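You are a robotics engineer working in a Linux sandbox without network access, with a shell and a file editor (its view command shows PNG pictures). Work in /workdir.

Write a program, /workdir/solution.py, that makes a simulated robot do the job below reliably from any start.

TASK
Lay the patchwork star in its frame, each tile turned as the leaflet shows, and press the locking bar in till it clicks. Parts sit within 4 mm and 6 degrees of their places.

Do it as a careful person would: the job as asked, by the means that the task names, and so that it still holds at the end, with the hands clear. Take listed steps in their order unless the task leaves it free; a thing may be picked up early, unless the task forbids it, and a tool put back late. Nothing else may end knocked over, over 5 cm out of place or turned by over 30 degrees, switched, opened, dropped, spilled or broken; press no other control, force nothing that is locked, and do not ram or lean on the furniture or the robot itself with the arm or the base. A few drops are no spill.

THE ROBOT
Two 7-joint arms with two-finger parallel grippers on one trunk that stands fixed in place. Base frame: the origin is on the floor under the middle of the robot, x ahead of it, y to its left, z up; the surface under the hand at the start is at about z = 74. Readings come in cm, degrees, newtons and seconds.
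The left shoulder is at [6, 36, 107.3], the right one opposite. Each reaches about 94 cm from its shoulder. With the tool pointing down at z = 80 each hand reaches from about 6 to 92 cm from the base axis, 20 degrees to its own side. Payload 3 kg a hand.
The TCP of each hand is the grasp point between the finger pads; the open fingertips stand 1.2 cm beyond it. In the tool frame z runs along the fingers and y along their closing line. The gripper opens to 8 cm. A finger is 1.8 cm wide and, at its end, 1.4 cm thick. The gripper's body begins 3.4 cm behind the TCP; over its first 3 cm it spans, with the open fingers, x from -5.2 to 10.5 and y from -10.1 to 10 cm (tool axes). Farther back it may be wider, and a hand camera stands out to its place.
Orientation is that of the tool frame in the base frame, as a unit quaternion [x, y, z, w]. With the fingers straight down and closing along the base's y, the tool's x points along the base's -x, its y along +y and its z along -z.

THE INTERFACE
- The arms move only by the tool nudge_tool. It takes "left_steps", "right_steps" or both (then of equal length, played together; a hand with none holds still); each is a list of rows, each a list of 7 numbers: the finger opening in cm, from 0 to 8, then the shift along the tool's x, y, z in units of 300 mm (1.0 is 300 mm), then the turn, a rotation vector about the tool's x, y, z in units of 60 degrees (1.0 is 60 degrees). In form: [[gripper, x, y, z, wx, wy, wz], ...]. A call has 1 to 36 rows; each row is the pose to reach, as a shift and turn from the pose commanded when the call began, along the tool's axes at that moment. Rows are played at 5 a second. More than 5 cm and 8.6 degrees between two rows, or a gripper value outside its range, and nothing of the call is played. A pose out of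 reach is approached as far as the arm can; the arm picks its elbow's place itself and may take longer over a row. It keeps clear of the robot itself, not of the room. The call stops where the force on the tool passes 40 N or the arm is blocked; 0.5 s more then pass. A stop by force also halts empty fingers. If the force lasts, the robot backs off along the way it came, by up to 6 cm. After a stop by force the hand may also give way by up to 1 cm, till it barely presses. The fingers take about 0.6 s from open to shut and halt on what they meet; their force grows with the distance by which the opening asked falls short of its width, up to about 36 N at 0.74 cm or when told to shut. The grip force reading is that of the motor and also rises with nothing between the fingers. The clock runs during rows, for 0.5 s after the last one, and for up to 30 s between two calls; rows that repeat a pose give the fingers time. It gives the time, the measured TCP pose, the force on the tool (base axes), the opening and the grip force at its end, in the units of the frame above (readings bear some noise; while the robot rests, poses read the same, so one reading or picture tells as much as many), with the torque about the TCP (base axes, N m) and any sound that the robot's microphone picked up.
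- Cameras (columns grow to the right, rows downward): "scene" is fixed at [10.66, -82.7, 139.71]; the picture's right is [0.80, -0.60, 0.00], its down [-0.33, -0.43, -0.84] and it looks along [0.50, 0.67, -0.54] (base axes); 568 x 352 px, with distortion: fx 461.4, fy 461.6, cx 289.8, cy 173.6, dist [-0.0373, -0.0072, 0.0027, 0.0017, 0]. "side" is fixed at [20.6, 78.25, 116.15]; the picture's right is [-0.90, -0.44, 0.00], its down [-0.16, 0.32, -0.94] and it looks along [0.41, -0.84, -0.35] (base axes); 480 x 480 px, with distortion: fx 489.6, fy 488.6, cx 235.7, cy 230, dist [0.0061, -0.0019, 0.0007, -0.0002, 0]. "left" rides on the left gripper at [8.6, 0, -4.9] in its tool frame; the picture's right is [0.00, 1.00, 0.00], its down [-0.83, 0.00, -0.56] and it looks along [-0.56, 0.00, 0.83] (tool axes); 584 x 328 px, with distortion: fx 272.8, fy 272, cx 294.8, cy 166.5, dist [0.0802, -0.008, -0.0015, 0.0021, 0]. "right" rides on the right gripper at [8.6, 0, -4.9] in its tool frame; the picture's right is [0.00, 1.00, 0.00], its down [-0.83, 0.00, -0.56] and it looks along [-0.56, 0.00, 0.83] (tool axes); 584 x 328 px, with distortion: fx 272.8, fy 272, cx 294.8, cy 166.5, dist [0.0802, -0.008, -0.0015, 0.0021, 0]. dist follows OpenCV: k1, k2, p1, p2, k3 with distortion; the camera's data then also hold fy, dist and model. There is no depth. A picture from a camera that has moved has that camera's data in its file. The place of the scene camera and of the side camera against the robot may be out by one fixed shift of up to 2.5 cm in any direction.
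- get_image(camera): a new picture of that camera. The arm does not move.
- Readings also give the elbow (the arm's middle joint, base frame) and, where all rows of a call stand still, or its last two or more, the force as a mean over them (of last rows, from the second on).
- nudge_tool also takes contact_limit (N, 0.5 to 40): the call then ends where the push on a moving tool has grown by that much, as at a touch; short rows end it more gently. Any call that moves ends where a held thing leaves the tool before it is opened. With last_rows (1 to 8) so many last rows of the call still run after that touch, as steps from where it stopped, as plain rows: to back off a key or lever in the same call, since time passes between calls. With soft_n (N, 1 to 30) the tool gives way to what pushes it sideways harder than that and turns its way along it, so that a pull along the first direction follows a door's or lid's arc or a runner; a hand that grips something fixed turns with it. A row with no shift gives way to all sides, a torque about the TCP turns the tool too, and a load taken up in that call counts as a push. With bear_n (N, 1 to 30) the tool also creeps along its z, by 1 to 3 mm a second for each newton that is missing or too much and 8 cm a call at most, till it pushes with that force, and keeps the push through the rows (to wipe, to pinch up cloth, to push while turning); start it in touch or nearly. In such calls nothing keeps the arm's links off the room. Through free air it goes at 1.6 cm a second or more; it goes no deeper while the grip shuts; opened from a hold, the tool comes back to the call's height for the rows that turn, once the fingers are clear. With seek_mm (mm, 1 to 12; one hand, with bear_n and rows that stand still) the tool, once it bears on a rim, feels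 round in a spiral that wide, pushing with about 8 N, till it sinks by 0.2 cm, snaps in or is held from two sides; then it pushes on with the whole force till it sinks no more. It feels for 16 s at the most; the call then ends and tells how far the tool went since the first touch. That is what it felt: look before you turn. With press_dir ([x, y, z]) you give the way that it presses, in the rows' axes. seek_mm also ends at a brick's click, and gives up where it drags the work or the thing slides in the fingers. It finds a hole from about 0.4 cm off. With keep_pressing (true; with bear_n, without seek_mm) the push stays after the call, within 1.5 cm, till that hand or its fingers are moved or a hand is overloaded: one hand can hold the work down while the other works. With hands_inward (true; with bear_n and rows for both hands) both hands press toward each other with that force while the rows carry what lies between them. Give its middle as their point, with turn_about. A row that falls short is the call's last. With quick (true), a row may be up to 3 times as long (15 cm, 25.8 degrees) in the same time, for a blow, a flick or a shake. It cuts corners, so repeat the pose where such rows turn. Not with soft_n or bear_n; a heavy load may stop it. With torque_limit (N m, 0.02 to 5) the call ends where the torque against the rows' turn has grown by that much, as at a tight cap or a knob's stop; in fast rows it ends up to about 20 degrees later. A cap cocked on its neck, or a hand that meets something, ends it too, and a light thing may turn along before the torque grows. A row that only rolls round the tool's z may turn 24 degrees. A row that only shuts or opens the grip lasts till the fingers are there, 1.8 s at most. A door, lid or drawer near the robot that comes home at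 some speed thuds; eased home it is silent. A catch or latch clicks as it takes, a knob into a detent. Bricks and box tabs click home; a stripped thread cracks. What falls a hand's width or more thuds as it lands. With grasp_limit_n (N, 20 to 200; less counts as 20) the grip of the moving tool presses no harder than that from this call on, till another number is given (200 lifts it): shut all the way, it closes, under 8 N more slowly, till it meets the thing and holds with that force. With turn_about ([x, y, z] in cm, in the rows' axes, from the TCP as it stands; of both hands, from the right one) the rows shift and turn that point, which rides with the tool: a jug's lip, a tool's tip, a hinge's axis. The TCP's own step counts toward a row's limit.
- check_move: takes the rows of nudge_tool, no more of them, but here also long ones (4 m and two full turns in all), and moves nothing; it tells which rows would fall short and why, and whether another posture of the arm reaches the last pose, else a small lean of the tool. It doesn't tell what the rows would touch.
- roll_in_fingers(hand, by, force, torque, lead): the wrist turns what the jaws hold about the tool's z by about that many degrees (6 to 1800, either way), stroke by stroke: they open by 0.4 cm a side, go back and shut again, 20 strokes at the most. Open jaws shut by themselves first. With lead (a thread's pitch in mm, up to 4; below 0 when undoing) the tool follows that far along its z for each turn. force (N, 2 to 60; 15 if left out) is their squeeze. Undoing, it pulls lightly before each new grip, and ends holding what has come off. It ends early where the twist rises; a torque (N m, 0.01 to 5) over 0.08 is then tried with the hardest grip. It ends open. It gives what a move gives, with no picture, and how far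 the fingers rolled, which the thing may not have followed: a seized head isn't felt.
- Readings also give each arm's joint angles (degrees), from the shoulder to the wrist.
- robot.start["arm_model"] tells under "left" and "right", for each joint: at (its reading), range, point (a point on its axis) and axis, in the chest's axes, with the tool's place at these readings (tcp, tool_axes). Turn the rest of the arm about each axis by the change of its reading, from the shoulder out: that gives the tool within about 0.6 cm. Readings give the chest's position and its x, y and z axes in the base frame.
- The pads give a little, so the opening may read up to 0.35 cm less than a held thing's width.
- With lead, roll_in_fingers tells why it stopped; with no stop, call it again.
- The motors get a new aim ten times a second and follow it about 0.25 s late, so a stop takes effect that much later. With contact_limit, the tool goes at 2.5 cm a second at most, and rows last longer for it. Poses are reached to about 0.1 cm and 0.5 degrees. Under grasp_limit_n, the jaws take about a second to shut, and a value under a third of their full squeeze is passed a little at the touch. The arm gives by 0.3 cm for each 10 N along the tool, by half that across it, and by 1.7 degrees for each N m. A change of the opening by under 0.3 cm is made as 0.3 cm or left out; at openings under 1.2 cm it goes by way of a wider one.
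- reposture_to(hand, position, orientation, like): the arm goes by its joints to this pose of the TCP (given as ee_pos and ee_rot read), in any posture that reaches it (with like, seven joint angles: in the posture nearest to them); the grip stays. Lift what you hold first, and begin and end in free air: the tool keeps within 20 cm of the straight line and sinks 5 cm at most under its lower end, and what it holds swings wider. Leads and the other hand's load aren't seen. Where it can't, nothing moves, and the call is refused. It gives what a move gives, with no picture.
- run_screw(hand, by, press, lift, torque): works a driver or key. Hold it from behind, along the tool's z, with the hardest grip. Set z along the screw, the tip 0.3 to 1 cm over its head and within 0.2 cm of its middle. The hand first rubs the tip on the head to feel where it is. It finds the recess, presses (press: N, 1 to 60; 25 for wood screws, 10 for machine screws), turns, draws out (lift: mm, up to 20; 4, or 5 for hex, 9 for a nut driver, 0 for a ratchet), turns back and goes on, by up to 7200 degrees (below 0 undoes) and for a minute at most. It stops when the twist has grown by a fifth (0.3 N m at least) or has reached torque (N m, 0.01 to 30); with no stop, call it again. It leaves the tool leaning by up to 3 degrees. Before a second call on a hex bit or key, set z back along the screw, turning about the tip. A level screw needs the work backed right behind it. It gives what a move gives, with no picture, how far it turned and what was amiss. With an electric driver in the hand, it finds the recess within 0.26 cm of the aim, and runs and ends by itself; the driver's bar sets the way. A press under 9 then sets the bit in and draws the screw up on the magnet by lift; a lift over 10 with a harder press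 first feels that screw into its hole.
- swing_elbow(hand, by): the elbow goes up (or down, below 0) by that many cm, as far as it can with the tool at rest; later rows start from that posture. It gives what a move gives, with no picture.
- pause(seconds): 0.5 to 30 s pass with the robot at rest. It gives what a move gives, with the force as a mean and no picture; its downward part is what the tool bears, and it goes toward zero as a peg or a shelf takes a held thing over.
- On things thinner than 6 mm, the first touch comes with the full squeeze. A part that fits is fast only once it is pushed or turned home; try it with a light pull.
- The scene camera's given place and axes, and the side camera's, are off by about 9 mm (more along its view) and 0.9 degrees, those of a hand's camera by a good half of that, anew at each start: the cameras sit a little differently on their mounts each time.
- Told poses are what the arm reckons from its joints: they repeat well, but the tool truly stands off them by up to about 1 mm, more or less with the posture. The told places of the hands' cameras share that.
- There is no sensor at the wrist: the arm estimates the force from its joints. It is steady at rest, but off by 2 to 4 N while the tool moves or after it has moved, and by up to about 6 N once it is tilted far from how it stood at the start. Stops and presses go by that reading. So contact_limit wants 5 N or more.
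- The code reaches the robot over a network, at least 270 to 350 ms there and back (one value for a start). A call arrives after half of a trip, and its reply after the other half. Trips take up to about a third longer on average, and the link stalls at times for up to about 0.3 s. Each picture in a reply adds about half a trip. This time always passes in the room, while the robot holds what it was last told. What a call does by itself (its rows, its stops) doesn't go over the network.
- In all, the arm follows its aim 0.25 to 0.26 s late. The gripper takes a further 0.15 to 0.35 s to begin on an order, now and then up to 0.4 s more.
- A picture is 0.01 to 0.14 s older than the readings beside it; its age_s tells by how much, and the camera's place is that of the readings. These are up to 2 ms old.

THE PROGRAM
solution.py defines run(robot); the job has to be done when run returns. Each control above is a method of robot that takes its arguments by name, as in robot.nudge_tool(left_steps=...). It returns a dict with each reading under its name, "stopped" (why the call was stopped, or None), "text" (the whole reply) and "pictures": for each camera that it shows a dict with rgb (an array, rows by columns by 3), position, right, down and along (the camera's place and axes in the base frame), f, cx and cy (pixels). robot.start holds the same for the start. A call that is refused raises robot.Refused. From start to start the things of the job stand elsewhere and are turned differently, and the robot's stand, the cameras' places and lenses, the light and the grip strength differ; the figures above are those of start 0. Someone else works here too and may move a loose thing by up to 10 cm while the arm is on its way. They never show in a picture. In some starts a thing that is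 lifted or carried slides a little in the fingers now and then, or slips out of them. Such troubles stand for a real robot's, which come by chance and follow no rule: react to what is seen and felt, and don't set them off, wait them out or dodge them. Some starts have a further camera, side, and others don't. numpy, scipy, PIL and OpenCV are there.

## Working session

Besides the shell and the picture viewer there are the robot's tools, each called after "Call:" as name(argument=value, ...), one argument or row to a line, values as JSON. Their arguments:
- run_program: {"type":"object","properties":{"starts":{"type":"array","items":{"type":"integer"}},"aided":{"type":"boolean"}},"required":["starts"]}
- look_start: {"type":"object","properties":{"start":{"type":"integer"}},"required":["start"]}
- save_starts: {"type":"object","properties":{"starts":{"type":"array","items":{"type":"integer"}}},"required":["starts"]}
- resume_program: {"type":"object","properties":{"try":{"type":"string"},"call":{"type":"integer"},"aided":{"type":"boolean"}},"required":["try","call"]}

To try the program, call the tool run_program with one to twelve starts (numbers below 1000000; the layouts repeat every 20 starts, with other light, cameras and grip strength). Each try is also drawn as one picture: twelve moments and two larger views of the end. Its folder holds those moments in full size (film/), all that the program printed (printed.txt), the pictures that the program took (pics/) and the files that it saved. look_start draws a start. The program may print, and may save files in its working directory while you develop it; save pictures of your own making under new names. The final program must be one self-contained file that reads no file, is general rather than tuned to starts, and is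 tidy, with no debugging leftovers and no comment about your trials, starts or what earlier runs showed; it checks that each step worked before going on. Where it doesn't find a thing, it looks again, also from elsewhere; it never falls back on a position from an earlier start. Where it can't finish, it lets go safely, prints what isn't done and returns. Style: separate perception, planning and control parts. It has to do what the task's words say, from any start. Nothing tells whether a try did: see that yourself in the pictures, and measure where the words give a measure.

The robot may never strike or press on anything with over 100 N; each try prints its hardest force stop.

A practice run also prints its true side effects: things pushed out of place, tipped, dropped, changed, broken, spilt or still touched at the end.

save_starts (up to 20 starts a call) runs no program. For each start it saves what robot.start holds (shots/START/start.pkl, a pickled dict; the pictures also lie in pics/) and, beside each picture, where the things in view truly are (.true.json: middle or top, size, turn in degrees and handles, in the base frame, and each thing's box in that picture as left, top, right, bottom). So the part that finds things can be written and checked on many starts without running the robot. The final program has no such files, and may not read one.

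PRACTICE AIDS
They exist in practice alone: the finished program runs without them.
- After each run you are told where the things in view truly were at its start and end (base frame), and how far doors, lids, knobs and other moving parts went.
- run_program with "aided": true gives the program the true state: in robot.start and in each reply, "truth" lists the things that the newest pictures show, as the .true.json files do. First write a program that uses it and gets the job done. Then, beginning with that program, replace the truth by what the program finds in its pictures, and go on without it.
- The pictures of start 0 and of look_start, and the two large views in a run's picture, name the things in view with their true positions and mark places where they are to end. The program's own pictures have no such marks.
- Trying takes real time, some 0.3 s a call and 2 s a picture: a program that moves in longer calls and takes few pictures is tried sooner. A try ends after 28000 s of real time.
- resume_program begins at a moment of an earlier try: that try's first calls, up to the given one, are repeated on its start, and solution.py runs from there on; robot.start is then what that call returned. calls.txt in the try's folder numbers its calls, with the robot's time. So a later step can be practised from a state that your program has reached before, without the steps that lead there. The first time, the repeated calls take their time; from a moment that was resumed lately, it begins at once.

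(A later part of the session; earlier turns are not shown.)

```bash
cd /workdir; cat dev/src/10_geometry.py dev/src/20_things.py dev/src/38_scene.py
```

```text
"""Lay the patchwork star in its frame and press the locking bar in.

Lengths are in cm and angles in degrees unless noted. A pose is a 4x4 matrix
that takes a thing's own axes to the robot's base frame.
"""
import contextlib
import copy
import itertools
import math
from dataclasses import dataclass, field

import cv2
import numpy as np
from scipy.spatial.transform import Rotation

# =============================================================================
# Geometry
# =============================================================================
X, Y, Z = np.eye(3)


def unit(v):
    return v / np.maximum(np.linalg.norm(v, axis=-1, keepdims=True), 1e-12)


def rotation(axis, degrees):
    return cv2.Rodrigues(np.asarray(axis, float) * math.radians(degrees))[0]


def pose(position=(0, 0, 0), axes=np.eye(3)):
    matrix = np.eye(4)
    matrix[:3, :3], matrix[:3, 3] = axes, position
    return matrix


def shift(x=0.0, y=0.0, z=0.0):
    return pose((x, y, z))


def turn(axis, degrees):
    return pose(axes=rotation(axis, degrees))


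def inverse(p):
    return pose(-p[:3, :3].T @ p[:3, 3], p[:3, :3].T)


def apply(p, points):
    return np.asarray(points, float) @ p[:3, :3].T + p[:3, 3]


def turn_between(a, b):
    """Rotation vector (degrees, in the axes of a) that takes pose a to pose b."""
    return Rotation.from_matrix(a[:3, :3].T @ b[:3, :3]).as_rotvec(degrees=True)


def separation(a, b):
    """Distance and angle between two poses."""
    return np.linalg.norm(a[:3, 3] - b[:3, 3]), np.linalg.norm(turn_between(a, b))


def is_near(a, b, distance, angle=180.0):
    apart, turned = separation(a, b)
    return apart < distance and turned <= angle


def blend(a, b, share):
    position = a[:3, 3] + share * (b[:3, 3] - a[:3, 3])
    return pose(position, a[:3, :3] @ rotation(turn_between(a, b), share))


def wrap(degrees, period=360.0):
    return (degrees + period / 2) % period - period / 2


def bearing(direction):
    return math.degrees(math.atan2(direction[1], direction[0]))


def yaw_of(p):
    return math.degrees(math.atan2(p[1, 0] - p[0, 1], p[0, 0] + p[1, 1]))


def tilt_of(p):
    return math.degrees(math.acos(np.clip(p[2, 2], -1, 1)))


def level_pose(position, yaw):
    return pose(position, rotation(Z, yaw))


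def tool_down(position, yaw=0.0, lean=0.0):
    """Tool pose with the fingers down. At yaw 0 the camera is on the robot's
    side; a positive lean raises the camera, so that it looks more steeply."""
    return pose(position, rotation(Z, yaw) @ rotation(Y, 180 + lean))


CUBE_CORNERS = np.array(list(itertools.product((-1.0, 1.0), repeat=3)))


@dataclass
class Box:
    pose: np.ndarray
    half: np.ndarray

    @staticmethod
    def spanning(xs, ys, zs):
        low, high = np.sort([xs, ys, zs], axis=1).T
        return Box(pose((low + high) / 2), (high - low) / 2)

    def moved(self, by):
        return Box(by @ self.pose, self.half)

    def grown(self, margin):
        return Box(self.pose, self.half + margin)

    def corners(self):
        return apply(self.pose, CUBE_CORNERS * self.half)

    def holds(self, points):
        return (abs(apply(inverse(self.pose), points)) < self.half).all(-1)

    def blocks(self, eye, points):
        """Which lines of sight from the eye to the points pass through the box."""
        into = inverse(self.pose)
        start = apply(into, eye)
        way = apply(into, points) - start
        way = np.where(np.abs(way) < 1e-9, 1e-9, way)
        a, b = (-self.half - start) / way, (self.half - start) / way
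        enter, leave = np.minimum(a, b).max(-1), np.maximum(a, b).min(-1)
        return (enter < leave) & (enter < 1) & (leave > 0)


class Solids:
    """Several boxes, stacked for quick distance tests."""

    def __init__(self, boxes):
        self.poses = np.array([box.pose for box in boxes])
        self.halves = np.array([box.half for box in boxes])

    def gap(self, other, at):
        """The least distance to other solids when these stand at a pose (by separating axes)."""
        poses = at @ self.poses
        ways = other.poses[None, :, :3, 3] - poses[:, None, :3, 3]
        local = np.abs(np.einsum("nmk,mkj->nmj", ways, other.poses[:, :3, :3]))
        rough = (local - other.halves).max(-1) - np.linalg.norm(self.halves, axis=1)[:, None]
        i, j = np.nonzero(rough < 3.0)
        if not len(i):
            return 3.0
        a, b = poses[i, :3, :3], other.poses[j, :3, :3]
        rows_a, rows_b = a.transpose(0, 2, 1), b.transpose(0, 2, 1)
        crossed = np.cross(rows_a[:, :, None], rows_b[:, None]).reshape(-1, 9, 3)
        axes = unit(np.concatenate([rows_a, rows_b, crossed + 1e-6 * Z], axis=1))
        gaps = (np.abs(axes @ ways[i, j, :, None]) - np.abs(axes @ a) @ self.halves[i, :, None]
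                - np.abs(axes @ b) @ other.halves[j, :, None])
        return min(float(gaps.max(1).min()), 3.0)


# =============================================================================
# The things of the job and the hand, each in its own axes
# =============================================================================
TABLE_Z = 74.0
MAT_THICKNESS, TRAY_HEIGHT, REST_HEIGHT = 1.0, 3.0, 0.8

# A tile's origin is its middle; its teal or magenta corner lies towards +x +y.
TILE_SIZE, TILE_HEIGHT = 4.4, 1.8
TILE_HALF = np.array([TILE_SIZE, TILE_SIZE, TILE_HEIGHT]) / 2
TILE_COLOURS = {"plain": ("cream", "cream"), "star": ("teal", "cream"),
                "pinwheel": ("magenta", "yellow")}

# The leaflet's pattern, row by row from the far wall and from left to right:
# each tile's kind and the corner in which its teal or magenta half lies.
FAR_LEFT, NEAR_LEFT, NEAR_RIGHT, FAR_RIGHT = 0, 90, 180, 270
PATTERN = (
    (("plain", FAR_LEFT), ("star", NEAR_LEFT), ("star", NEAR_RIGHT), ("plain", FAR_LEFT)),
    (("star", FAR_RIGHT), ("pinwheel", NEAR_LEFT), ("pinwheel", FAR_LEFT), ("star", FAR_LEFT)),
    (("star", NEAR_RIGHT), ("pinwheel", NEAR_RIGHT), ("pinwheel", FAR_RIGHT), ("star", NEAR_LEFT)),
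    (("plain", FAR_LEFT), ("star", FAR_LEFT), ("star", FAR_RIGHT), ("plain", FAR_LEFT)))

# The frame's origin is the middle of the tile field, on its floor; x points
# from the open side to the far wall.
FRAME_INNER, FRAME_OUTER, FRAME_NEAR = 8.96, 10.15, -10.75
FRAME_BASE, FRAME_WALL = 0.8, 0.88
HOLE_X, HOLE_RADIUS = -9.76, 0.44

# The bar's origin is its middle; x runs along it and the pegs point to -z.
BAR_HALF = np.array([8.88, 0.76, 0.9])
PEG_X, PEG_RADIUS, PEG_LENGTH = 6.0, 0.4, 0.6

# The leaflet's origin is the middle of its foot; it leans back towards +x.
LEAFLET_WIDTH, LEAFLET_HEIGHT, LEAFLET_LEAN = 42.0, 29.7, 18.0

CAMERA_MOUNT = pose((8.6, 0.0, -4.9), np.array([[0.0, -0.8267, -0.5626],
                                                [1.0, 0.0, 0.0],
                                                [0.0, -0.5626, 0.8267]]))
FINGERTIP, FINGER_WIDTH, FINGER_THICKNESS, WIDE_OPEN = 1.2, 1.8, 1.4, 8.0


@dataclass(frozen=True)
class Cell:
    row: int
    column: int
    kind: str
    yaw: float

    def pose(self, pitch=FRAME_INNER / 2):
        """The tile's pose in the frame, with the rows and columns `pitch` apart."""
        first = 0.75 * FRAME_INNER
        return level_pose((first - pitch * self.row, first - pitch * self.column, TILE_HALF[2]), self.yaw)

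    def __str__(self):
        return f"the {self.kind} tile of row {self.row + 1}, place {self.column + 1}"


CELLS = [Cell(i, j, *entry) for i, row in enumerate(PATTERN) for j, entry in enumerate(row)]


def frame_boxes(p):
    across, along = (-FRAME_OUTER, FRAME_OUTER), (FRAME_NEAR, FRAME_OUTER)
    wall, height = np.array([FRAME_INNER, FRAME_OUTER]), (0, FRAME_WALL)
    boxes = [Box.spanning(along, across, (-FRAME_BASE, 0)), Box.spanning(wall, across, height),
             Box.spanning(along, wall, height), Box.spanning(along, -wall, height)]
    return [box.moved(p) for box in boxes]


def bar_seats(frame):
    """The bar's two poses when it is pressed home."""
    return [frame @ level_pose((HOLE_X, 0, BAR_HALF[2]), yaw) for yaw in (90, -90)]


def leaflet_boxes(p):
    sheet = Box.spanning((0, 0.4), (-LEAFLET_WIDTH / 2, LEAFLET_WIDTH / 2), (0, LEAFLET_HEIGHT))
    stand = Box.spanning((3.0, 16.0), (-LEAFLET_WIDTH / 2, LEAFLET_WIDTH / 2), (0, 9.0))
    return [sheet.moved(p @ turn(Y, LEAFLET_LEAN)), stand.moved(p)]


def finger_boxes(gap):
    boxes = []
    for side in (-1, 1):
        inner = side * gap / 2
        boxes.append(Box.spanning((-0.9, 0.9), (inner, inner + side * 1.4), (-0.9, FINGERTIP)))
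        boxes.append(Box.spanning((-1.1, 1.1), (inner, inner + side * 2.7), (-3.4, -0.9)))
    return boxes


def hand_boxes(gap):
    return finger_boxes(gap) + [
        Box.spanning((-3.2, 3.2), (-10.3, 10.3), (-10.0, -3.2)),
        Box.spanning((-5.4, 10.7), (-2.8, 2.8), (-10.0, -3.2)),
        Box.spanning((-6.5, 6.5), (-6.5, 6.5), (-30.0, -10.0))]


# =============================================================================
# Perception: the scene as the pictures have shown it so far
# =============================================================================
SEARCH_XS, SEARCH_YS = (30.0, 105.0), (-80.0, 65.0)
TRACKING = np.array([0.6, 0.6, 0.3, 4.0, 4.0, 8.0])
FRAME_TRACKING = np.array([0.2, 0.2, 0.02, 0.05, 0.05, 0.6])
FRAME_FLOOR = Box.spanning((FRAME_NEAR, FRAME_INNER), (-FRAME_INNER, FRAME_INNER), (-FRAME_BASE, 0))


def window(point, radius):
    return (point[0] - radius, point[0] + radius), (point[1] - radius, point[1] + radius)


def slid_to(p, view, z):
    """A pose slid along the view's line of sight to a height."""
    way = p[:3, 3] - view.eye
    return shift(*(way * (z - p[2, 3]) / way[2])) @ p


class Scene:
    def __init__(self):
        self.table_z = TABLE_Z
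        self.frame = self.leaflet = self.mat = self.tray = self.bar = None
        self.rests = []
        self.loose = []
        self.laid = {}

    @property
    def tile_top_z(self):
        return self.table_z + MAT_THICKNESS + TILE_HEIGHT

    @property
    def floor_z(self):
        return self.table_z + MAT_THICKNESS + FRAME_BASE

    def laid_boxes(self):
        return [Box(self.frame @ p, TILE_HALF) for p in self.laid.values()]

    def leaflet_boxes(self):
        return [] if self.leaflet is None else leaflet_boxes(self.leaflet)

    def screens(self):
        """What hides the table from the cameras, and may itself look like tiles."""
        return self.leaflet_boxes() + self.laid_boxes()

    def blockers(self):
        bar = [] if self.bar is None else [self.bar.box().grown(0.2)]
        return self.screens() + bar + [tile.box() for tile in self.loose]

    def bar_screens(self):
        """What hides the bar; the dark gap beside the laid tiles passes for its wood and is left out too."""
        wider = [box.grown((0.35, 0.35, 0.2)) for box in self.screens()]
        return wider + [tile.box() for tile in self.loose]

    def room(self, without=None, more=()):
        """Everything that a hand has to keep clear of."""
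        boxes = [Box.spanning((0, 200), (-200, 200), (self.table_z - 10, self.table_z)), *self.rests, *more]
        boxes += [box for box in (self.mat, self.tray) if box is not None]
        boxes += [box.grown(0.6) for box in self.leaflet_boxes()]
        if self.frame is not None:
            boxes += frame_boxes(self.frame) + self.laid_boxes()
        if self.bar is not None:
            boxes += self.bar.pegs() if without is self.bar else self.bar.boxes()
        return Solids(boxes + [tile.box() for tile in self.loose if tile is not without])

    def ground(self, point, radius=0.0):
        """The height of the level surface under a disc; None where it spans a step."""
        for box, rim in ((FRAME_FLOOR.moved(self.frame), FRAME_OUTER - FRAME_INNER), (self.mat, 0.0)):
            beyond = (abs(apply(inverse(box.pose), point)) - box.half)[:2].max()
            if beyond <= -radius:
                return box.pose[2, 3] + box.half[2]
            if beyond < radius + rim:
                return None
        return self.table_z

    def find_frame(self, views):
        """Find the frame anew; tells whether its edges bear it out, and else leaves it as it was known."""
        before, self.frame = self.frame, spot_frame(views, SEARCH_XS, SEARCH_YS, self.floor_z)
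        if self.frame is not None:
            fit = fit_frame(views, self.frame, reaches=(1.0, 0.5, 0.25, 0.1), blockers=self.blockers())
            if fit.hits(3.0) >= 16 and fit.support(3.0) > 0.55 and is_near(fit.pose, self.frame, 2.5, 8.0):
                self.frame = self.on_floor(fit.pose)
                return True
        self.frame = before
        return False

    def on_floor(self, p):
        return level_pose((*p[:2, 3], self.floor_z), yaw_of(p))

    def find_fixtures(self, views):
        """Find the frame, the leaflet, the mat and the tray; tells whether the first two were found."""
        if not self.find_frame(views):
            return False
        x, y = self.frame[:2, 3]
        leaflet = find_leaflet(views, (x + 8, x + 28), (y - 45, y + 45), self.table_z)
        self.leaflet = self.leaflet if leaflet is None else leaflet
        self.loose = [tile for tile in self.loose if not self.is_print(tile.pose)]
        self.mat = find_mat(views, SEARCH_XS, SEARCH_YS, self.table_z, self.frame, self.screens())
        self.tray = find_tray(views, SEARCH_XS, SEARCH_YS, self.table_z, self.screens()) or self.tray
        return leaflet is not None

    def find_rests(self, views):
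        self.rests = find_rests(views, self.mat, self.blockers() + frame_boxes(self.frame))

    def find_bar(self, views, xs=SEARCH_XS, ys=SEARCH_YS):
        """Find the bar on the table, in the frame or on the tiles; tells whether its whole pose is known."""
        heights = [self.table_z + 2.0] + ([self.floor_z + 1.4, self.floor_z + 2.6] if self.laid else [])
        spots = [p for p in (spot_bar(views, xs, ys, z, self.leaflet_boxes()) for z in heights) if p is not None]
        starts, screens, fit = spots + ([self.bar.pose] if self.bar else []), self.bar_screens(), None
        seat = bar_seats(self.frame)[0] @ shift(z=0.2)
        if any(separation(p, seat)[0] < 3.0 for p in starts):
            starts.append(seat)
            fit = fit_standing_bar(views, seat, screens)
        fit = fit or locate_bar(views, starts, screens, self.frame)
        self.bar = Bar(fit.pose) if fit else Bar(spots[0]) if spots else None
        return fit is not None

    def find_tiles(self, views, cameras):
        """Find the loose tiles in many views and, by them, the seats of the cameras."""
        sightings = gather_tiles(views, SEARCH_XS, SEARCH_YS, self.tile_top_z, self.screens())
        sightings = {tile: seen for tile, seen in sightings.items() if self.is_loose(tile, seen[0].view)}
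        if cameras:
            self.table_z = calibrate(sightings, cameras, self.table_z)
        self.loose = list(sightings)
        for tile in self.loose:
            if len(sightings[tile]) == 1 or not cameras:
                self.settle(tile, sightings[tile][0].view)

    def is_loose(self, tile, view):
        """Whether a tile that a view shows can lie like that, and is neither a laid one nor a picture of one."""
        if not -1.8 < tile.pose[2, 3] - TILE_HALF[2] - self.table_z < 6.0 or tilt_of(tile.pose) > 55:
            return False
        if self.is_print(slid_to(tile.pose, view, self.table_z + TILE_HALF[2])):
            return False
        level = slid_to(tile.pose, view, self.floor_z + TILE_HALF[2])
        twins = [Tile(cell.kind, self.frame @ p) for cell, p in self.laid.items() if cell.kind == tile.kind]
        return not any(is_near(level, turned_like(twin, level), 1.2, 15.0) for twin in twins)

    def is_print(self, p):
        """Whether what passes for a tile at this pose is a part of the leaflet."""
        if self.leaflet is None:
            return False
        behind, aside, _ = apply(inverse(self.leaflet @ turn(Y, LEAFLET_LEAN)), p[:3, 3])
        return behind > -0.8 and abs(aside) < LEAFLET_WIDTH / 2 + 0.5

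    def settle(self, tile, view):
        """One view leaves a tile's distance unsure: bring it to rest on what is under it."""
        middle = tile.pose[:3, 3]
        ground = self.ground(middle)
        if ground is not None and tilt_of(tile.pose) < 6 and middle[2] < ground + TILE_HALF[2] + 0.8:
            flat = level_pose(slid_to(tile.pose, view, ground + TILE_HALF[2])[:3, 3], yaw_of(tile.pose))
            fit = fit_tile(view, Tile(tile.kind, flat), FLAT, (0.3, 0.15))
            if fit.support() > 0.85:
                tile.pose = fit.pose
                return
        corners = tile.box().corners()
        lowest = corners[np.argmin(corners[:, 2])]
        ground = self.ground(lowest, 0.6)
        if ground is not None and tilt_of(tile.pose) > 8 and abs(ground - lowest[2]) < 0.6:
            tile.pose = slid_to(tile.pose, view, middle[2] + ground - lowest[2])

    def track_tile(self, tile, view):
        """Bring a tile's pose up to date; False if the view doesn't show it there."""
        for spread in (FLAT, TRACKING) if tilt_of(tile.pose) < 0.5 else (TRACKING,):
            fit = fit_tile(view, tile, spread)
            if confirms(view, tile.kind, fit):
                tile.pose = fit.pose
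                if spread is not FLAT:
                    self.settle(tile, view)
                return True
        return False

    def update_tiles(self, view, around, radius):
        """Bring the loose tiles near a point up to date with a view."""
        due = [tile for tile in self.loose if np.linalg.norm((tile.pose[:3, 3] - around)[:2]) < radius
               and shows_tile(view, tile.pose, self.screens())]
        seen = [tile for tile in due if self.track_tile(tile, view)]
        self.loose = [tile for tile in self.loose if tile in seen or tile not in due]
        known = self.screens() + [tile.box() for tile in seen]
        found = [tile for tile, _ in detect_tiles(view, *window(around, radius + 4), self.tile_top_z, known)]
        for tile in found + self.tiles_on_top(view):
            if self.is_loose(tile, view) and not any(is_near(other.pose, tile.pose, 1.7) for other in seen):
                self.settle(tile, view)
                seen.append(self.admit(tile, [other for other in self.loose if other not in seen]))

    def admit(self, tile, unseen):
        """Count a newly found tile as loose, as or instead of the unseen one that it most likely is."""
        rivals = [other for other in unseen if is_near(other.pose, tile.pose, 3.0)
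                  or other.kind == tile.kind and self.missing(tile.kind) <= 0]
        if rivals:
            rival = min(rivals, key=lambda other: separation(other.pose, tile.pose)[0])
            if rival.kind == tile.kind and is_near(rival.pose, turned_like(tile, rival.pose), 1.0, 15.0):
                rival.pose = turned_like(tile, rival.pose)
                return rival
            self.loose.remove(rival)
        self.loose.append(tile)
        return tile

    def tiles_on_top(self, view):
        """Missing tiles that have come to lie on the laid ones, or lean on them."""
        if not (self.laid and self.lacks_tiles()):
            return []
        found = detect_tiles(view, *window(self.frame[:3, 3], FRAME_OUTER + 5), self.floor_z + 1.7 * TILE_HEIGHT)
        return [tile for tile, _ in found
                if self.missing(tile.kind) > 0 and tile.pose[2, 3] > self.floor_z + TILE_HALF[2] + 0.6]

    def missing(self, kind):
        """How many tiles of a kind are neither laid nor known to lie about."""
        return (sum(cell.kind == kind and cell not in self.laid for cell in CELLS)
                - sum(tile.kind == kind for tile in self.loose))

    def lacks_tiles(self):
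        return any(self.missing(kind) > 0 for kind in TILE_COLOURS)

    def track_frame(self, views, spread=FRAME_TRACKING):
        """Refine the frame's pose; False if the views show that it isn't about there any more."""
        start, blockers = self.on_floor(self.frame), self.blockers()
        fit = fit_frame(views, start, spread, (0.3, 0.12), blockers)
        if fit.tried() < 8:
            return shows_walls(views, start, blockers)
        if fit.support() <= 0.6:
            fit = max((fit_frame(views, shift(x, y) @ start, 2 * spread, (0.5, 0.25, 0.12), blockers)
                       for x, y in itertools.product((0.0, -0.5, 0.5), repeat=2)), key=Fit.hits)
        if fit.support() > 0.6 and is_near(fit.pose, start, 1.5, 5.0) and shows_walls(views, fit.pose, blockers):
            self.frame = self.on_floor(fit.pose)
            return True
        return False

    def add_laid(self, cell, p):
        self.laid[cell] = p
        self.loose = [tile for tile in self.loose if separation(tile.pose, self.frame @ p)[0] > 1.7]

    def is_covered(self, cell, view):
        """Whether a loose tile hides some of a laid one from a view."""
        top = apply(self.frame @ self.laid[cell], np.concatenate(FACE_POINTS))
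        return any(tile.box().grown(0.3).blocks(view.eye, top).any() for tile in self.loose)

    def take_back(self, first):
        """Count the laid tiles from a cell on as loose again."""
        for cell in CELLS[CELLS.index(first):]:
            if cell in self.laid:
                self.loose.append(Tile(cell.kind, self.frame @ self.laid.pop(cell)))

    def measure_laid(self, view, cell, expected):
        """A tile's pose in the frame, looked for near an expected one; None if it isn't there."""
        fit = fit_tile(view, Tile(cell.kind, self.frame @ expected), FLAT, (0.7, 0.3, 0.12))
        if fit.hits() >= 6 and (print_match(view, cell.kind, fit.pose) or 0) > 0.55:
            return inverse(self.frame) @ fit.pose
        return None
```

```bash
cd /workdir; cat dev/src/50_reach.py dev/src/52_tiles_plan.py dev/src/70_arm.py
```

```text
# =============================================================================
# Planning: reach, routes and views
# =============================================================================
OUTWARD = {"left": 1, "right": -1}
ROW_LENGTH, ROW_TURN = 4.0, 8.0
CLEARANCE = 0.7
CARRY_CLEARANCE = 2.0  # leaves room for a load to slide down in the fingers
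DETOURS = ((0, 0), (1.5, 0), (4, 0), (1.5, 6), (4, 12), (10, 6), (10, 20))   # how far up, how far back


class Reach:
    """A plain model of one arm: how far it stretches and how far its wrist rolls."""

    def __init__(self, start, side):
        model = start["arm_model"][side]
        chest = pose(start["chest position"], np.array(start["chest axes"]).T)
        joints = apply(chest, model["point"])
        tool = chest @ pose(model["tcp"], np.array(model["tool_axes"]).T)
        wrist = apply(inverse(tool), joints[5])
        self.shoulder = joints[0]
        self.length = np.linalg.norm(joints[3] - joints[0]) + np.linalg.norm(joints[5] - joints[3])
        self.wrist_back, self.wrist_offset = -wrist[2], np.linalg.norm(wrist[:2])
        sense = -np.sign(chest[:3, :3] @ model["axis"][6] @ tool[:3, 2])
        self.rolls = np.sort(sense * np.array(model["range"][6]))

    def posture(self, p):
        """The stretch from shoulder to wrist, and the wrist's roll, for a tool pose."""
        way = apply(p, -self.wrist_back * Z) - self.shoulder
        outward = unit(way - (way @ p[:3, 2]) * p[:3, 2])
        roll = math.degrees(math.atan2(-outward @ p[:3, 1], -outward @ p[:3, 0]))
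        middle = self.rolls.mean()
        return np.linalg.norm(way - self.wrist_offset * outward), middle + wrap(roll - middle)

    def allows(self, p, slack=1.0):
        stretch, roll = self.posture(p)
        return (stretch < self.length - 0.8 * slack
                and self.rolls[0] + 4 * slack < roll < self.rolls[1] - 4 * slack)

    def heading(self, point):
        return bearing(point - self.shoulder)

    def coordinates(self, p):
        """Position, tilt and yaw of a tool pose, with the yaw counted the way the wrist turns."""
        swing = np.cross(-Z, p[:3, 2])
        tilt = unit(swing) * math.degrees(math.atan2(np.linalg.norm(swing), -p[2, 2]))
        yaw = yaw_of(rotation(tilt, -1.0) @ p[:3, :3] @ rotation(Y, 180))
        guess = self.heading(p[:3, 3]) + self.posture(p)[1]
        return np.concatenate([p[:3, 3], tilt, [guess + wrap(yaw - guess)]])

    def line(self, start, goal):
        """Poses from start to goal that keep the wrist within its range."""
        a, b = self.coordinates(start), self.coordinates(goal)
        count = max(np.linalg.norm((b - a)[:3]) / ROW_LENGTH, np.linalg.norm((b - a)[3:]) / ROW_TURN)
        return [pose(c[:3], rotation(c[3:6], 1.0) @ tool_down(c[:3], c[6])[:3, :3])
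                for c in np.linspace(a, b, int(1.05 * count) + 2)[1:]]


def find_route(reach, hand, room, start, goal, clearances):
    """A way for the hand between two poses, direct or raised and drawn back, with the first clearance it can."""
    at_ends = min(hand.gap(room, start), hand.gap(room, goal))
    for clearance, (up, back) in itertools.product(clearances, DETOURS):
        aside = shift(x=-back, z=up)
        stops = [start, aside @ start, aside @ goal, goal] if up else [start, goal]
        path = [p for a, b in zip(stops, stops[1:]) for p in reach.line(a, b)]
        halfway = [blend(a, b, 0.5) for a, b in zip([start] + path, path)]
        if (all(reach.allows(p, 0.0) for p in path)
                and all(hand.gap(room, p) >= min(clearance, at_ends) - 0.1 for p in path + halfway)):
            return path
    return None


def lift_for(scene, thing):
    """How far a gripped thing has to rise to pass over the laid tiles."""
    return max(scene.floor_z + TILE_HEIGHT + CARRY_CLEARANCE - thing.box().corners()[:, 2].min(), 2.0)


def viewing_pose(target, distance, yaw, lean):
    """The tool pose whose camera has the target in the part of its picture free of fingers."""
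    tool = tool_down((0, 0, 0), yaw, lean)
    spot = apply(tool @ CAMERA_MOUNT, distance * unit(Z - 0.08 * Y))
    return shift(*(np.asarray(target) - spot)) @ tool


def viewing_poses(reach, room, target, distance, yaws, leans):
    """Those of the views of a target that are within reach and clear of the room."""
    hand = Solids(hand_boxes(WIDE_OPEN))
    poses = (viewing_pose(target, distance, yaw, lean) for yaw in yaws for lean in leans)
    return (p for p in poses if reach.allows(p) and hand.gap(room, p) > 1.5)


# =============================================================================
# Planning: taking, laying and setting aside tiles
# =============================================================================
HOVER = 4.5            # the hand looks from this far before it grips
TILE_GRIP_DEPTH = 1.35
RELEASE_OPENING = TILE_SIZE + 0.6
LAY_PITCH = 4.43       # a little closer than the cells, which leaves room for the last tile and the bar
LAY_SHORTS = (2.1, 2.4, 2.7)   # a tile is set down this far before its cell, so the far finger has room
LAY_ASIDE = 0.6        # it comes down this far from its left neighbour, then slides up to it
LEAST_GAP = 0.15
DRAG_LENGTH = 5.0
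DRAG_LEANS = (0, 15, 30, 45, 55)
LEANS = (0, 8, -8, 16, -16, 25, -25, 34)


def fingertip_drop(tool):
    """How far the lowest corner of the fingertips lies under the TCP."""
    return -FINGERTIP * tool[2, 2] + FINGER_WIDTH / 2 * abs(tool[2, 0])


def top_grip(top_z, depth, yaw, lean):
    """The tool's pose, in a thing's axes, with the fingertips `depth` under its top."""
    tool = tool_down((0, 0, 0), yaw, lean)
    return shift(z=top_z - depth + fingertip_drop(tool)) @ tool


@dataclass
class Laying:
    """The tool's poses for putting a held tile down before its cell and pushing it home."""
    above: np.ndarray
    lowering: list
    pusher: np.ndarray
    run_up: float


def pusher_pose(frame, tool, tile_place, direction):
    """Shut fingers, turned about like the tool, that touch a tile in the frame to push it along a direction."""
    local = squared(inverse(frame) @ tool, 1, direction)
    local[:3, 3] = tile_place - (TILE_HALF[0] + FINGER_THICKNESS) * direction
    local[2, 3] = TILE_HEIGHT - 1.1 + fingertip_drop(local)
    return frame @ local


def along_frame(frame, x=0.0, y=0.0, z=0.0):
    return shift(*(frame[:3, :3] @ (x, y, z)))


def plan_laying(scene, room, reach, cell, held, tighter=0.0):
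    """How a tile that sits at `held` in the tool goes into its cell; None if it can't as it is held.

    The last tile of a row shoves the others together, so as to clear the wall, the more the tighter.
    """
    frame, seat = scene.frame, cell.pose(LAY_PITCH)
    slide_height, shove = (FRAME_WALL + 0.25, 0.08 + tighter) if cell.column == 3 else (0.35, 0.0)
    for quarter, short in itertools.product((0, 90, 180, 270) if cell.kind == "plain" else (0,), LAY_SHORTS):
        down = frame @ shift(-short, shove, 0.03) @ seat @ turn(Z, quarter) @ inverse(held)
        if abs(down[:3, 1] @ frame[:3, 0]) < math.cos(math.radians(5)):
            continue
        above = along_frame(frame, y=-LAY_ASIDE, z=TILE_HEIGHT + CARRY_CLEARANCE) @ down
        pusher, run_up = pusher_pose(frame, down, seat[:3, 3], X), short + 0.6
        if (all(reach.allows(p) for p in (above, down, pusher))
                and Solids(hand_boxes(RELEASE_OPENING)).gap(room, down) > LEAST_GAP
                and Solids(hand_boxes(0)).gap(room, along_frame(frame, x=-run_up) @ pusher) > LEAST_GAP):
            beside = shift(z=slide_height) @ down
            return Laying(above, [along_frame(frame, y=-LAY_ASIDE) @ beside, beside, down], pusher, run_up)
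    return None


@dataclass
class Pick:
    """One way for one arm to grip a tile or the bar."""
    side: str
    thing: object
    grip: np.ndarray       # the tool's pose in the thing's axes
    opening: float = WIDE_OPEN
    cost: float = 0.0

    @property
    def tool(self):
        return self.thing.pose @ self.grip

    @property
    def hover(self):
        return self.tool @ shift(z=-HOVER)

    def assess(self, room, reach):
        """Choose the opening and rate the grip; False if the hand doesn't get there."""
        if not (reach.allows(self.tool) and reach.allows(self.hover)):
            return False
        width = 2 * abs(self.grip[:3, 1]) @ self.thing.half
        for play in (1.3, 0.7):
            self.opening = min(width + play, WIDE_OPEN)
            hand = Solids(hand_boxes(self.opening))
            gap = hand.gap(room, self.tool)
            if gap > LEAST_GAP and all(hand.gap(room, self.tool @ shift(z=-k)) > LEAST_GAP for k in (1.5, HOVER)):
                lean = math.degrees(math.acos(min(abs(self.grip[:3, 2]).max(), 1.0)))
                self.cost = 3 * max(0.4 - gap, 0) + (1.3 - play) + lean / 25 + (180 - tilt_of(self.tool)) / 50
                return True
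        return False


def flush_grips(depth=TILE_GRIP_DEPTH):
    return [top_grip(TILE_HALF[2], depth, yaw, lean) for lean in LEANS for yaw in (0, 90, 180, 270)]


def makeshift_grips(tile):
    """Shallow, upright or askew grips, good enough to move a tile to a better place."""
    levelled = inverse(tile.pose) @ level_pose(tile.pose[:3, 3], yaw_of(tile.pose))
    yield from ((grip, 0.0) for grip in flush_grips())
    yield from ((grip, 1.0) for grip in flush_grips(0.7))
    for twist in (0, 12, -12, 24, -24):
        for depth in (TILE_GRIP_DEPTH, 0.8):
            yield from ((levelled @ turn(Z, twist) @ grip, 2.0 + abs(twist) / 8 + TILE_GRIP_DEPTH - depth)
                        for grip in flush_grips(depth))


def laying_grips(scene, reaches, cell, tile):
    """The arms and grips with which a tile can be laid straight into a cell."""
    room = scene.room(without=tile)
    return [(side, grip) for side, reach in reaches.items() for grip in flush_grips()
            if plan_laying(scene, room, reach, cell, inverse(grip))]


def direct_picks(scene, reaches, cell, tiles):
    picks = []
    usual = laying_grips(scene, reaches, cell, None)
    for tile in tiles:
        room = scene.room(without=tile)
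        options = laying_grips(scene, reaches, cell, tile) if is_near_frame(scene, tile) else usual
        picks += [pick for pick in (Pick(side, tile, grip) for side, grip in options)
                  if pick.assess(room, reaches[pick.side])]
    return picks


def makeshift_picks(scene, reaches, tiles):
    picks = []
    for tile, (side, reach) in itertools.product(tiles, reaches.items()):
        room, found = scene.room(without=tile), []
        for grip, drawback in makeshift_grips(tile):
            if len(found) >= 6:
                break
            pick = Pick(side, tile, grip)
            if pick.assess(room, reach):
                pick.cost += 10.0 + drawback
                found.append(pick)
        picks += found
    return picks


def is_near_frame(scene, tile):
    x, y, _ = apply(inverse(scene.frame), tile.pose[:3, 3])
    return FRAME_NEAR - 8.0 < x < FRAME_OUTER and abs(y) < FRAME_OUTER + 1.0


def tiles_in_the_way(scene, cell):
    """Loose tiles in the frame, on it, or where the fingers work at a cell."""
    x, y, _ = cell.pose()[:3, 3]
    zones = Solids([Box.spanning((FRAME_NEAR, FRAME_INNER), (-FRAME_INNER, FRAME_INNER), (0, 6)),
                    Box.spanning((x - 8.6, x), (y - 2.5, y + 2.5), (0.2, 6))])
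    return [tile for tile in scene.loose if zones.gap(Solids([tile.box()]), scene.frame) < 0.1]


def neighbours_of(scene, tiles):
    """The loose tiles that may keep the hand from the given ones."""
    return [other for other in scene.loose if other not in tiles
            and any(np.linalg.norm((other.pose - tile.pose)[:3, 3]) < 8.0 for tile in tiles)]


def resting_places(scene, room, near, use_frame):
    """Free level spots round the frame, the nearest first."""
    disc = Solids([Box(np.eye(4), np.array([3.2, 3.2, 0.5]))])
    spots = []
    for x, y in itertools.product(np.arange(-22.0, 10.0, 1.5), np.arange(-33.0, 33.5, 1.5)):
        point = apply(scene.frame, (x, y, 0))
        ground = scene.ground(point, 3.3)
        in_front = x < 0 and abs(y) < FRAME_OUTER + 4 and x > FRAME_NEAR - 9
        if ground is not None and (use_frame or not (in_front or ground > scene.frame[2, 3] - 0.1)):
            spots.append(np.array([*point[:2], ground + TILE_HALF[2]]))
    spots.sort(key=lambda spot: np.linalg.norm(spot - near))
    return (spot for spot in spots if disc.gap(room, shift(*spot) @ shift(z=0.6)) > 0.9)


def plan_setting_aside(scene, reaches, side, tool, held, kind, cell):
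    """Tool poses that put a held tile on a free spot; given a cell, first those from where it can go there."""
    room, reach = scene.room(), reaches[side]
    hand = Solids(hand_boxes(2 * abs(held[1, :3]) @ TILE_HALF + 1.0))
    now = tool @ held
    level = level_pose(now[:3, 3], yaw_of(now))
    attitudes = [blend(level, now, share)[:3, :3] for share in (0.0, 0.5, 1.0)]
    for onward in ([laying_grips(scene, reaches, cell, None)] if cell else []) + [[]]:
        for spot in resting_places(scene, room, now[:3, 3], use_frame=bool(onward)):
            for axes, turned in itertools.product(attitudes, sorted(range(-150, 181, 30), key=abs)):
                height = abs(axes[2]) @ TILE_HALF - TILE_HALF[2] + 0.05
                down = pose(spot + height * Z, rotation(Z, turned) @ axes) @ inverse(held)
                if not (reach.allows(down, 2.0) and hand.gap(room, down) > LEAST_GAP):
                    continue
                tile = Tile(kind, level_pose(spot, yaw_of(now) + turned))
                if not onward or any(is_easy(Pick(other, tile, grip), room, reaches[other])
                                     for other, grip in onward):
                    yield down
                    break


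def is_easy(pick, room, reach):
    return reach.allows(pick.tool, 3.0) and pick.assess(room, reach) and pick.cost < 1.5


@dataclass
class Drag:
    """Shut fingers on a thing's top, and the way along which they draw it."""
    side: str
    thing: object
    tool: np.ndarray
    way: np.ndarray


def open_ways(room, thing, preferred):
    """Level ways along which a thing can slide, those that end in the open first."""
    lifted = shift(z=0.3) @ thing.pose
    body = Solids([Box(lifted, thing.half - 0.15)])
    level = abs(thing.pose[2, :3]) < 0.7
    elbow_room = Solids([Box(lifted, thing.half - 0.15 + 2.2 * level)])
    ways = [DRAG_LENGTH * rotation(Z, preferred + turned) @ X for turned in (0, 45, -45, 90, -90, 135, -135, 180)]
    free = [way for way in ways if all(body.gap(room, shift(*(k * way))) > 0 for k in (0.3, 0.6, 1.0))]
    return sorted(free, key=lambda way: elbow_room.gap(room, shift(*way)) < 0) or ways[:1]


def dragging_tools(reach, top, way, lean):
    """Shut fingers on a point, leaning so far towards their shoulder or to either side of it."""
    for swing in (0, 30, -30, 60, -60, 90, -90) if lean else (0,):
        heading = reach.heading(top) + swing
        square = heading if swing else bearing(-way)
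        for yaw in (0, 180, 90, -90):
            axes = rotation(rotation(Z, heading) @ Y, -lean) @ tool_down(top, square + yaw)[:3, :3]
            tips = np.concatenate([box.moved(pose(axes=axes)).corners() for box in finger_boxes(0.0)])
            yield pose(top - tips[tips[:, 2] < tips[:, 2].min() + 0.1].mean(0), axes)


def plan_drags(scene, reaches, things, earlier):
    """Ways to draw one of the things towards the robot; another way for each earlier drag from its place."""
    def repeats(thing):
        return sum(separation(p, thing.pose)[0] < 1.5 for p in earlier)

    hand = Solids(hand_boxes(0.0))
    for thing in sorted(things, key=lambda thing: thing.pose[0, 3] + 2 * repeats(thing)):
        room = scene.room(without=thing)
        top = thing.pose[:3, 3] + Z * (thing.half / np.maximum(abs(thing.pose[2, :3]), 1e-6)).min()
        away = 0 if top[0] < 42 else 180
        ways = open_ways(room, thing, away + yaw_of(scene.frame))
        first = repeats(thing) % len(ways)
        sides = sorted(reaches, key=lambda side: np.linalg.norm(top - reaches[side].shoulder))
        for way, lean, side in itertools.product(ways[first:] + ways[:first], DRAG_LEANS, sides):
            for tool in dragging_tools(reaches[side], top, way, lean):
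                stops = (tool, shift(*way) @ tool)
                if all(reaches[side].allows(p) and hand.gap(room, shift(z=0.5) @ p) > 0 for p in stops):
                    yield Drag(side, thing, tool, way)


def is_home(cell, p):
    """Whether a tile, at this pose in the frame, is far enough into its cell."""
    x, y, _ = (p - cell.pose())[:3, 3]
    return -0.25 < x < 0.5 and abs(y) < 0.6 and abs(wrap(yaw_of(p) - cell.yaw, 90)) < 4.0


# =============================================================================
# Control: one arm
# =============================================================================
MAX_ROWS = 36


class Arm:
    """Moves one hand along poses in the base frame and reads its senses."""

    def __init__(self, robot, side):
        self.robot, self.side = robot, side
        self.reach = Reach(robot.start, side)
        self.camera = Camera()
        self.readings = robot.start
        self.aim = self.measured
        self.opening = WIDE_OPEN
        self.sounds = []

    @property
    def measured(self):
        axes = Rotation.from_quat(self.readings[f"{self.side}_ee_rot"]).as_matrix()
        return pose(self.readings[f"{self.side}_ee_pos"], axes)

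    @property
    def gap(self):
        return self.readings[f"{self.side}_finger_gap"]

    @property
    def force(self):
        return np.array(self.readings[f"{self.side}_ft_force"])

    def look(self):
        picture = self.robot.get_image(camera=self.side)["pictures"][self.side]
        return View(picture, self.camera, self.gap)

    def steps(self, poses):
        rows, last = [], np.zeros(3)
        for p in poses:
            turned = turn_between(self.aim, p)
            last = min((turned, turned - 360 * unit(turned)), key=lambda way: np.linalg.norm(way - last))
            rows.append([self.opening, *apply(inverse(self.aim), p[:3, 3]) / 30.0, *last / 60.0])
        return {f"{self.side}_steps": np.array(rows).tolist()}

    def hindrance(self, path):
        """Ask the robot what would keep the arm from following a path; empty if nothing would."""
        picks = np.unique(np.linspace(0, len(path) - 1, MAX_ROWS).round().astype(int))
        try:
            reply = self.robot.check_move(**self.steps([path[i] for i in picks]))
        except self.robot.Refused as refusal:
            return repr(refusal)
        return "".join(str(why) for key, why in reply.items() if "would fall short" in key)

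    def can_follow(self, path):
        return not self.hindrance(path)

    def follow(self, waypoints, pace=ROW_LENGTH, opening=None, rest=1, **options):
        """Move through the waypoints, `pace` cm a row; tells whether the hand went all the way."""
        if opening is not None:
            self.opening = float(opening)
        poses, last = [], self.aim
        for waypoint in waypoints:
            distance, angle = separation(last, waypoint)
            count = max(math.ceil(distance / pace), math.ceil(angle / ROW_TURN), 1)
            poses += [blend(last, waypoint, k / count) for k in range(1, count + 1)]
            last = waypoint
        poses += [last] * rest
        while poses:
            turned = np.cumsum([separation(a, b)[1] for a, b in zip([self.aim] + poses, poses)])
            count = min(int((turned < 170).sum()), MAX_ROWS)
            part, poses = poses[:count], poses[count:]
            self.readings = self.robot.nudge_tool(**self.steps(part), **options)
            self.sounds.append(str(self.readings.get("heard", "")))
            if self.readings["stopped"]:
                self.aim = pose(self.measured[:3, 3], min(part, key=self.remoteness)[:3, :3])
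                return False
            self.aim = part[-1]
        return True

    def remoteness(self, p):
        distance, angle = separation(p, self.measured)
        return distance + angle / 2

    def fly(self, waypoints, pace=ROW_LENGTH, opening=None):
        """Move through free air; there the readings tell where the hand's aim has drifted to."""
        whole = self.follow(waypoints, pace, opening)
        distance, angle = separation(self.aim, self.measured)
        self.aim = pose((self.measured if distance > 0.12 else self.aim)[:3, 3],
                        (self.measured if angle > 0.5 else self.aim)[:3, :3])
        return whole and distance < 1.0 and angle < 4.0

    def bear(self, force, way=np.zeros(3), **options):
        """Bear down with a force, standing still or moving along a way; tells why the call ended."""
        down = self.aim[:3, :3].T @ -Z
        self.follow([shift(*way) @ self.aim], pace=0.3, rest=3, bear_n=force, press_dir=down.tolist(), **options)
        self.aim = pose(self.measured[:3, 3], self.aim[:3, :3])
        return self.readings["stopped"] or ""

    def rise(self, by, pace=1.0):
        self.fly([shift(z=by) @ self.aim], pace)

    def set_jaws(self, opening):
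        self.follow([self.aim], opening=opening, rest=0)

    def reposture(self, goal):
        """Go to a pose by the joints, where the arm's posture allows no straight way."""
        try:
            self.readings = self.robot.reposture_to(
                hand=self.side, position=goal[:3, 3].tolist(),
                orientation=Rotation.from_matrix(goal[:3, :3]).as_quat().tolist(),
                like=list(self.robot.start[f"{self.side}_joint angles"]))
        except self.robot.Refused:
            return
        self.aim = self.measured
```

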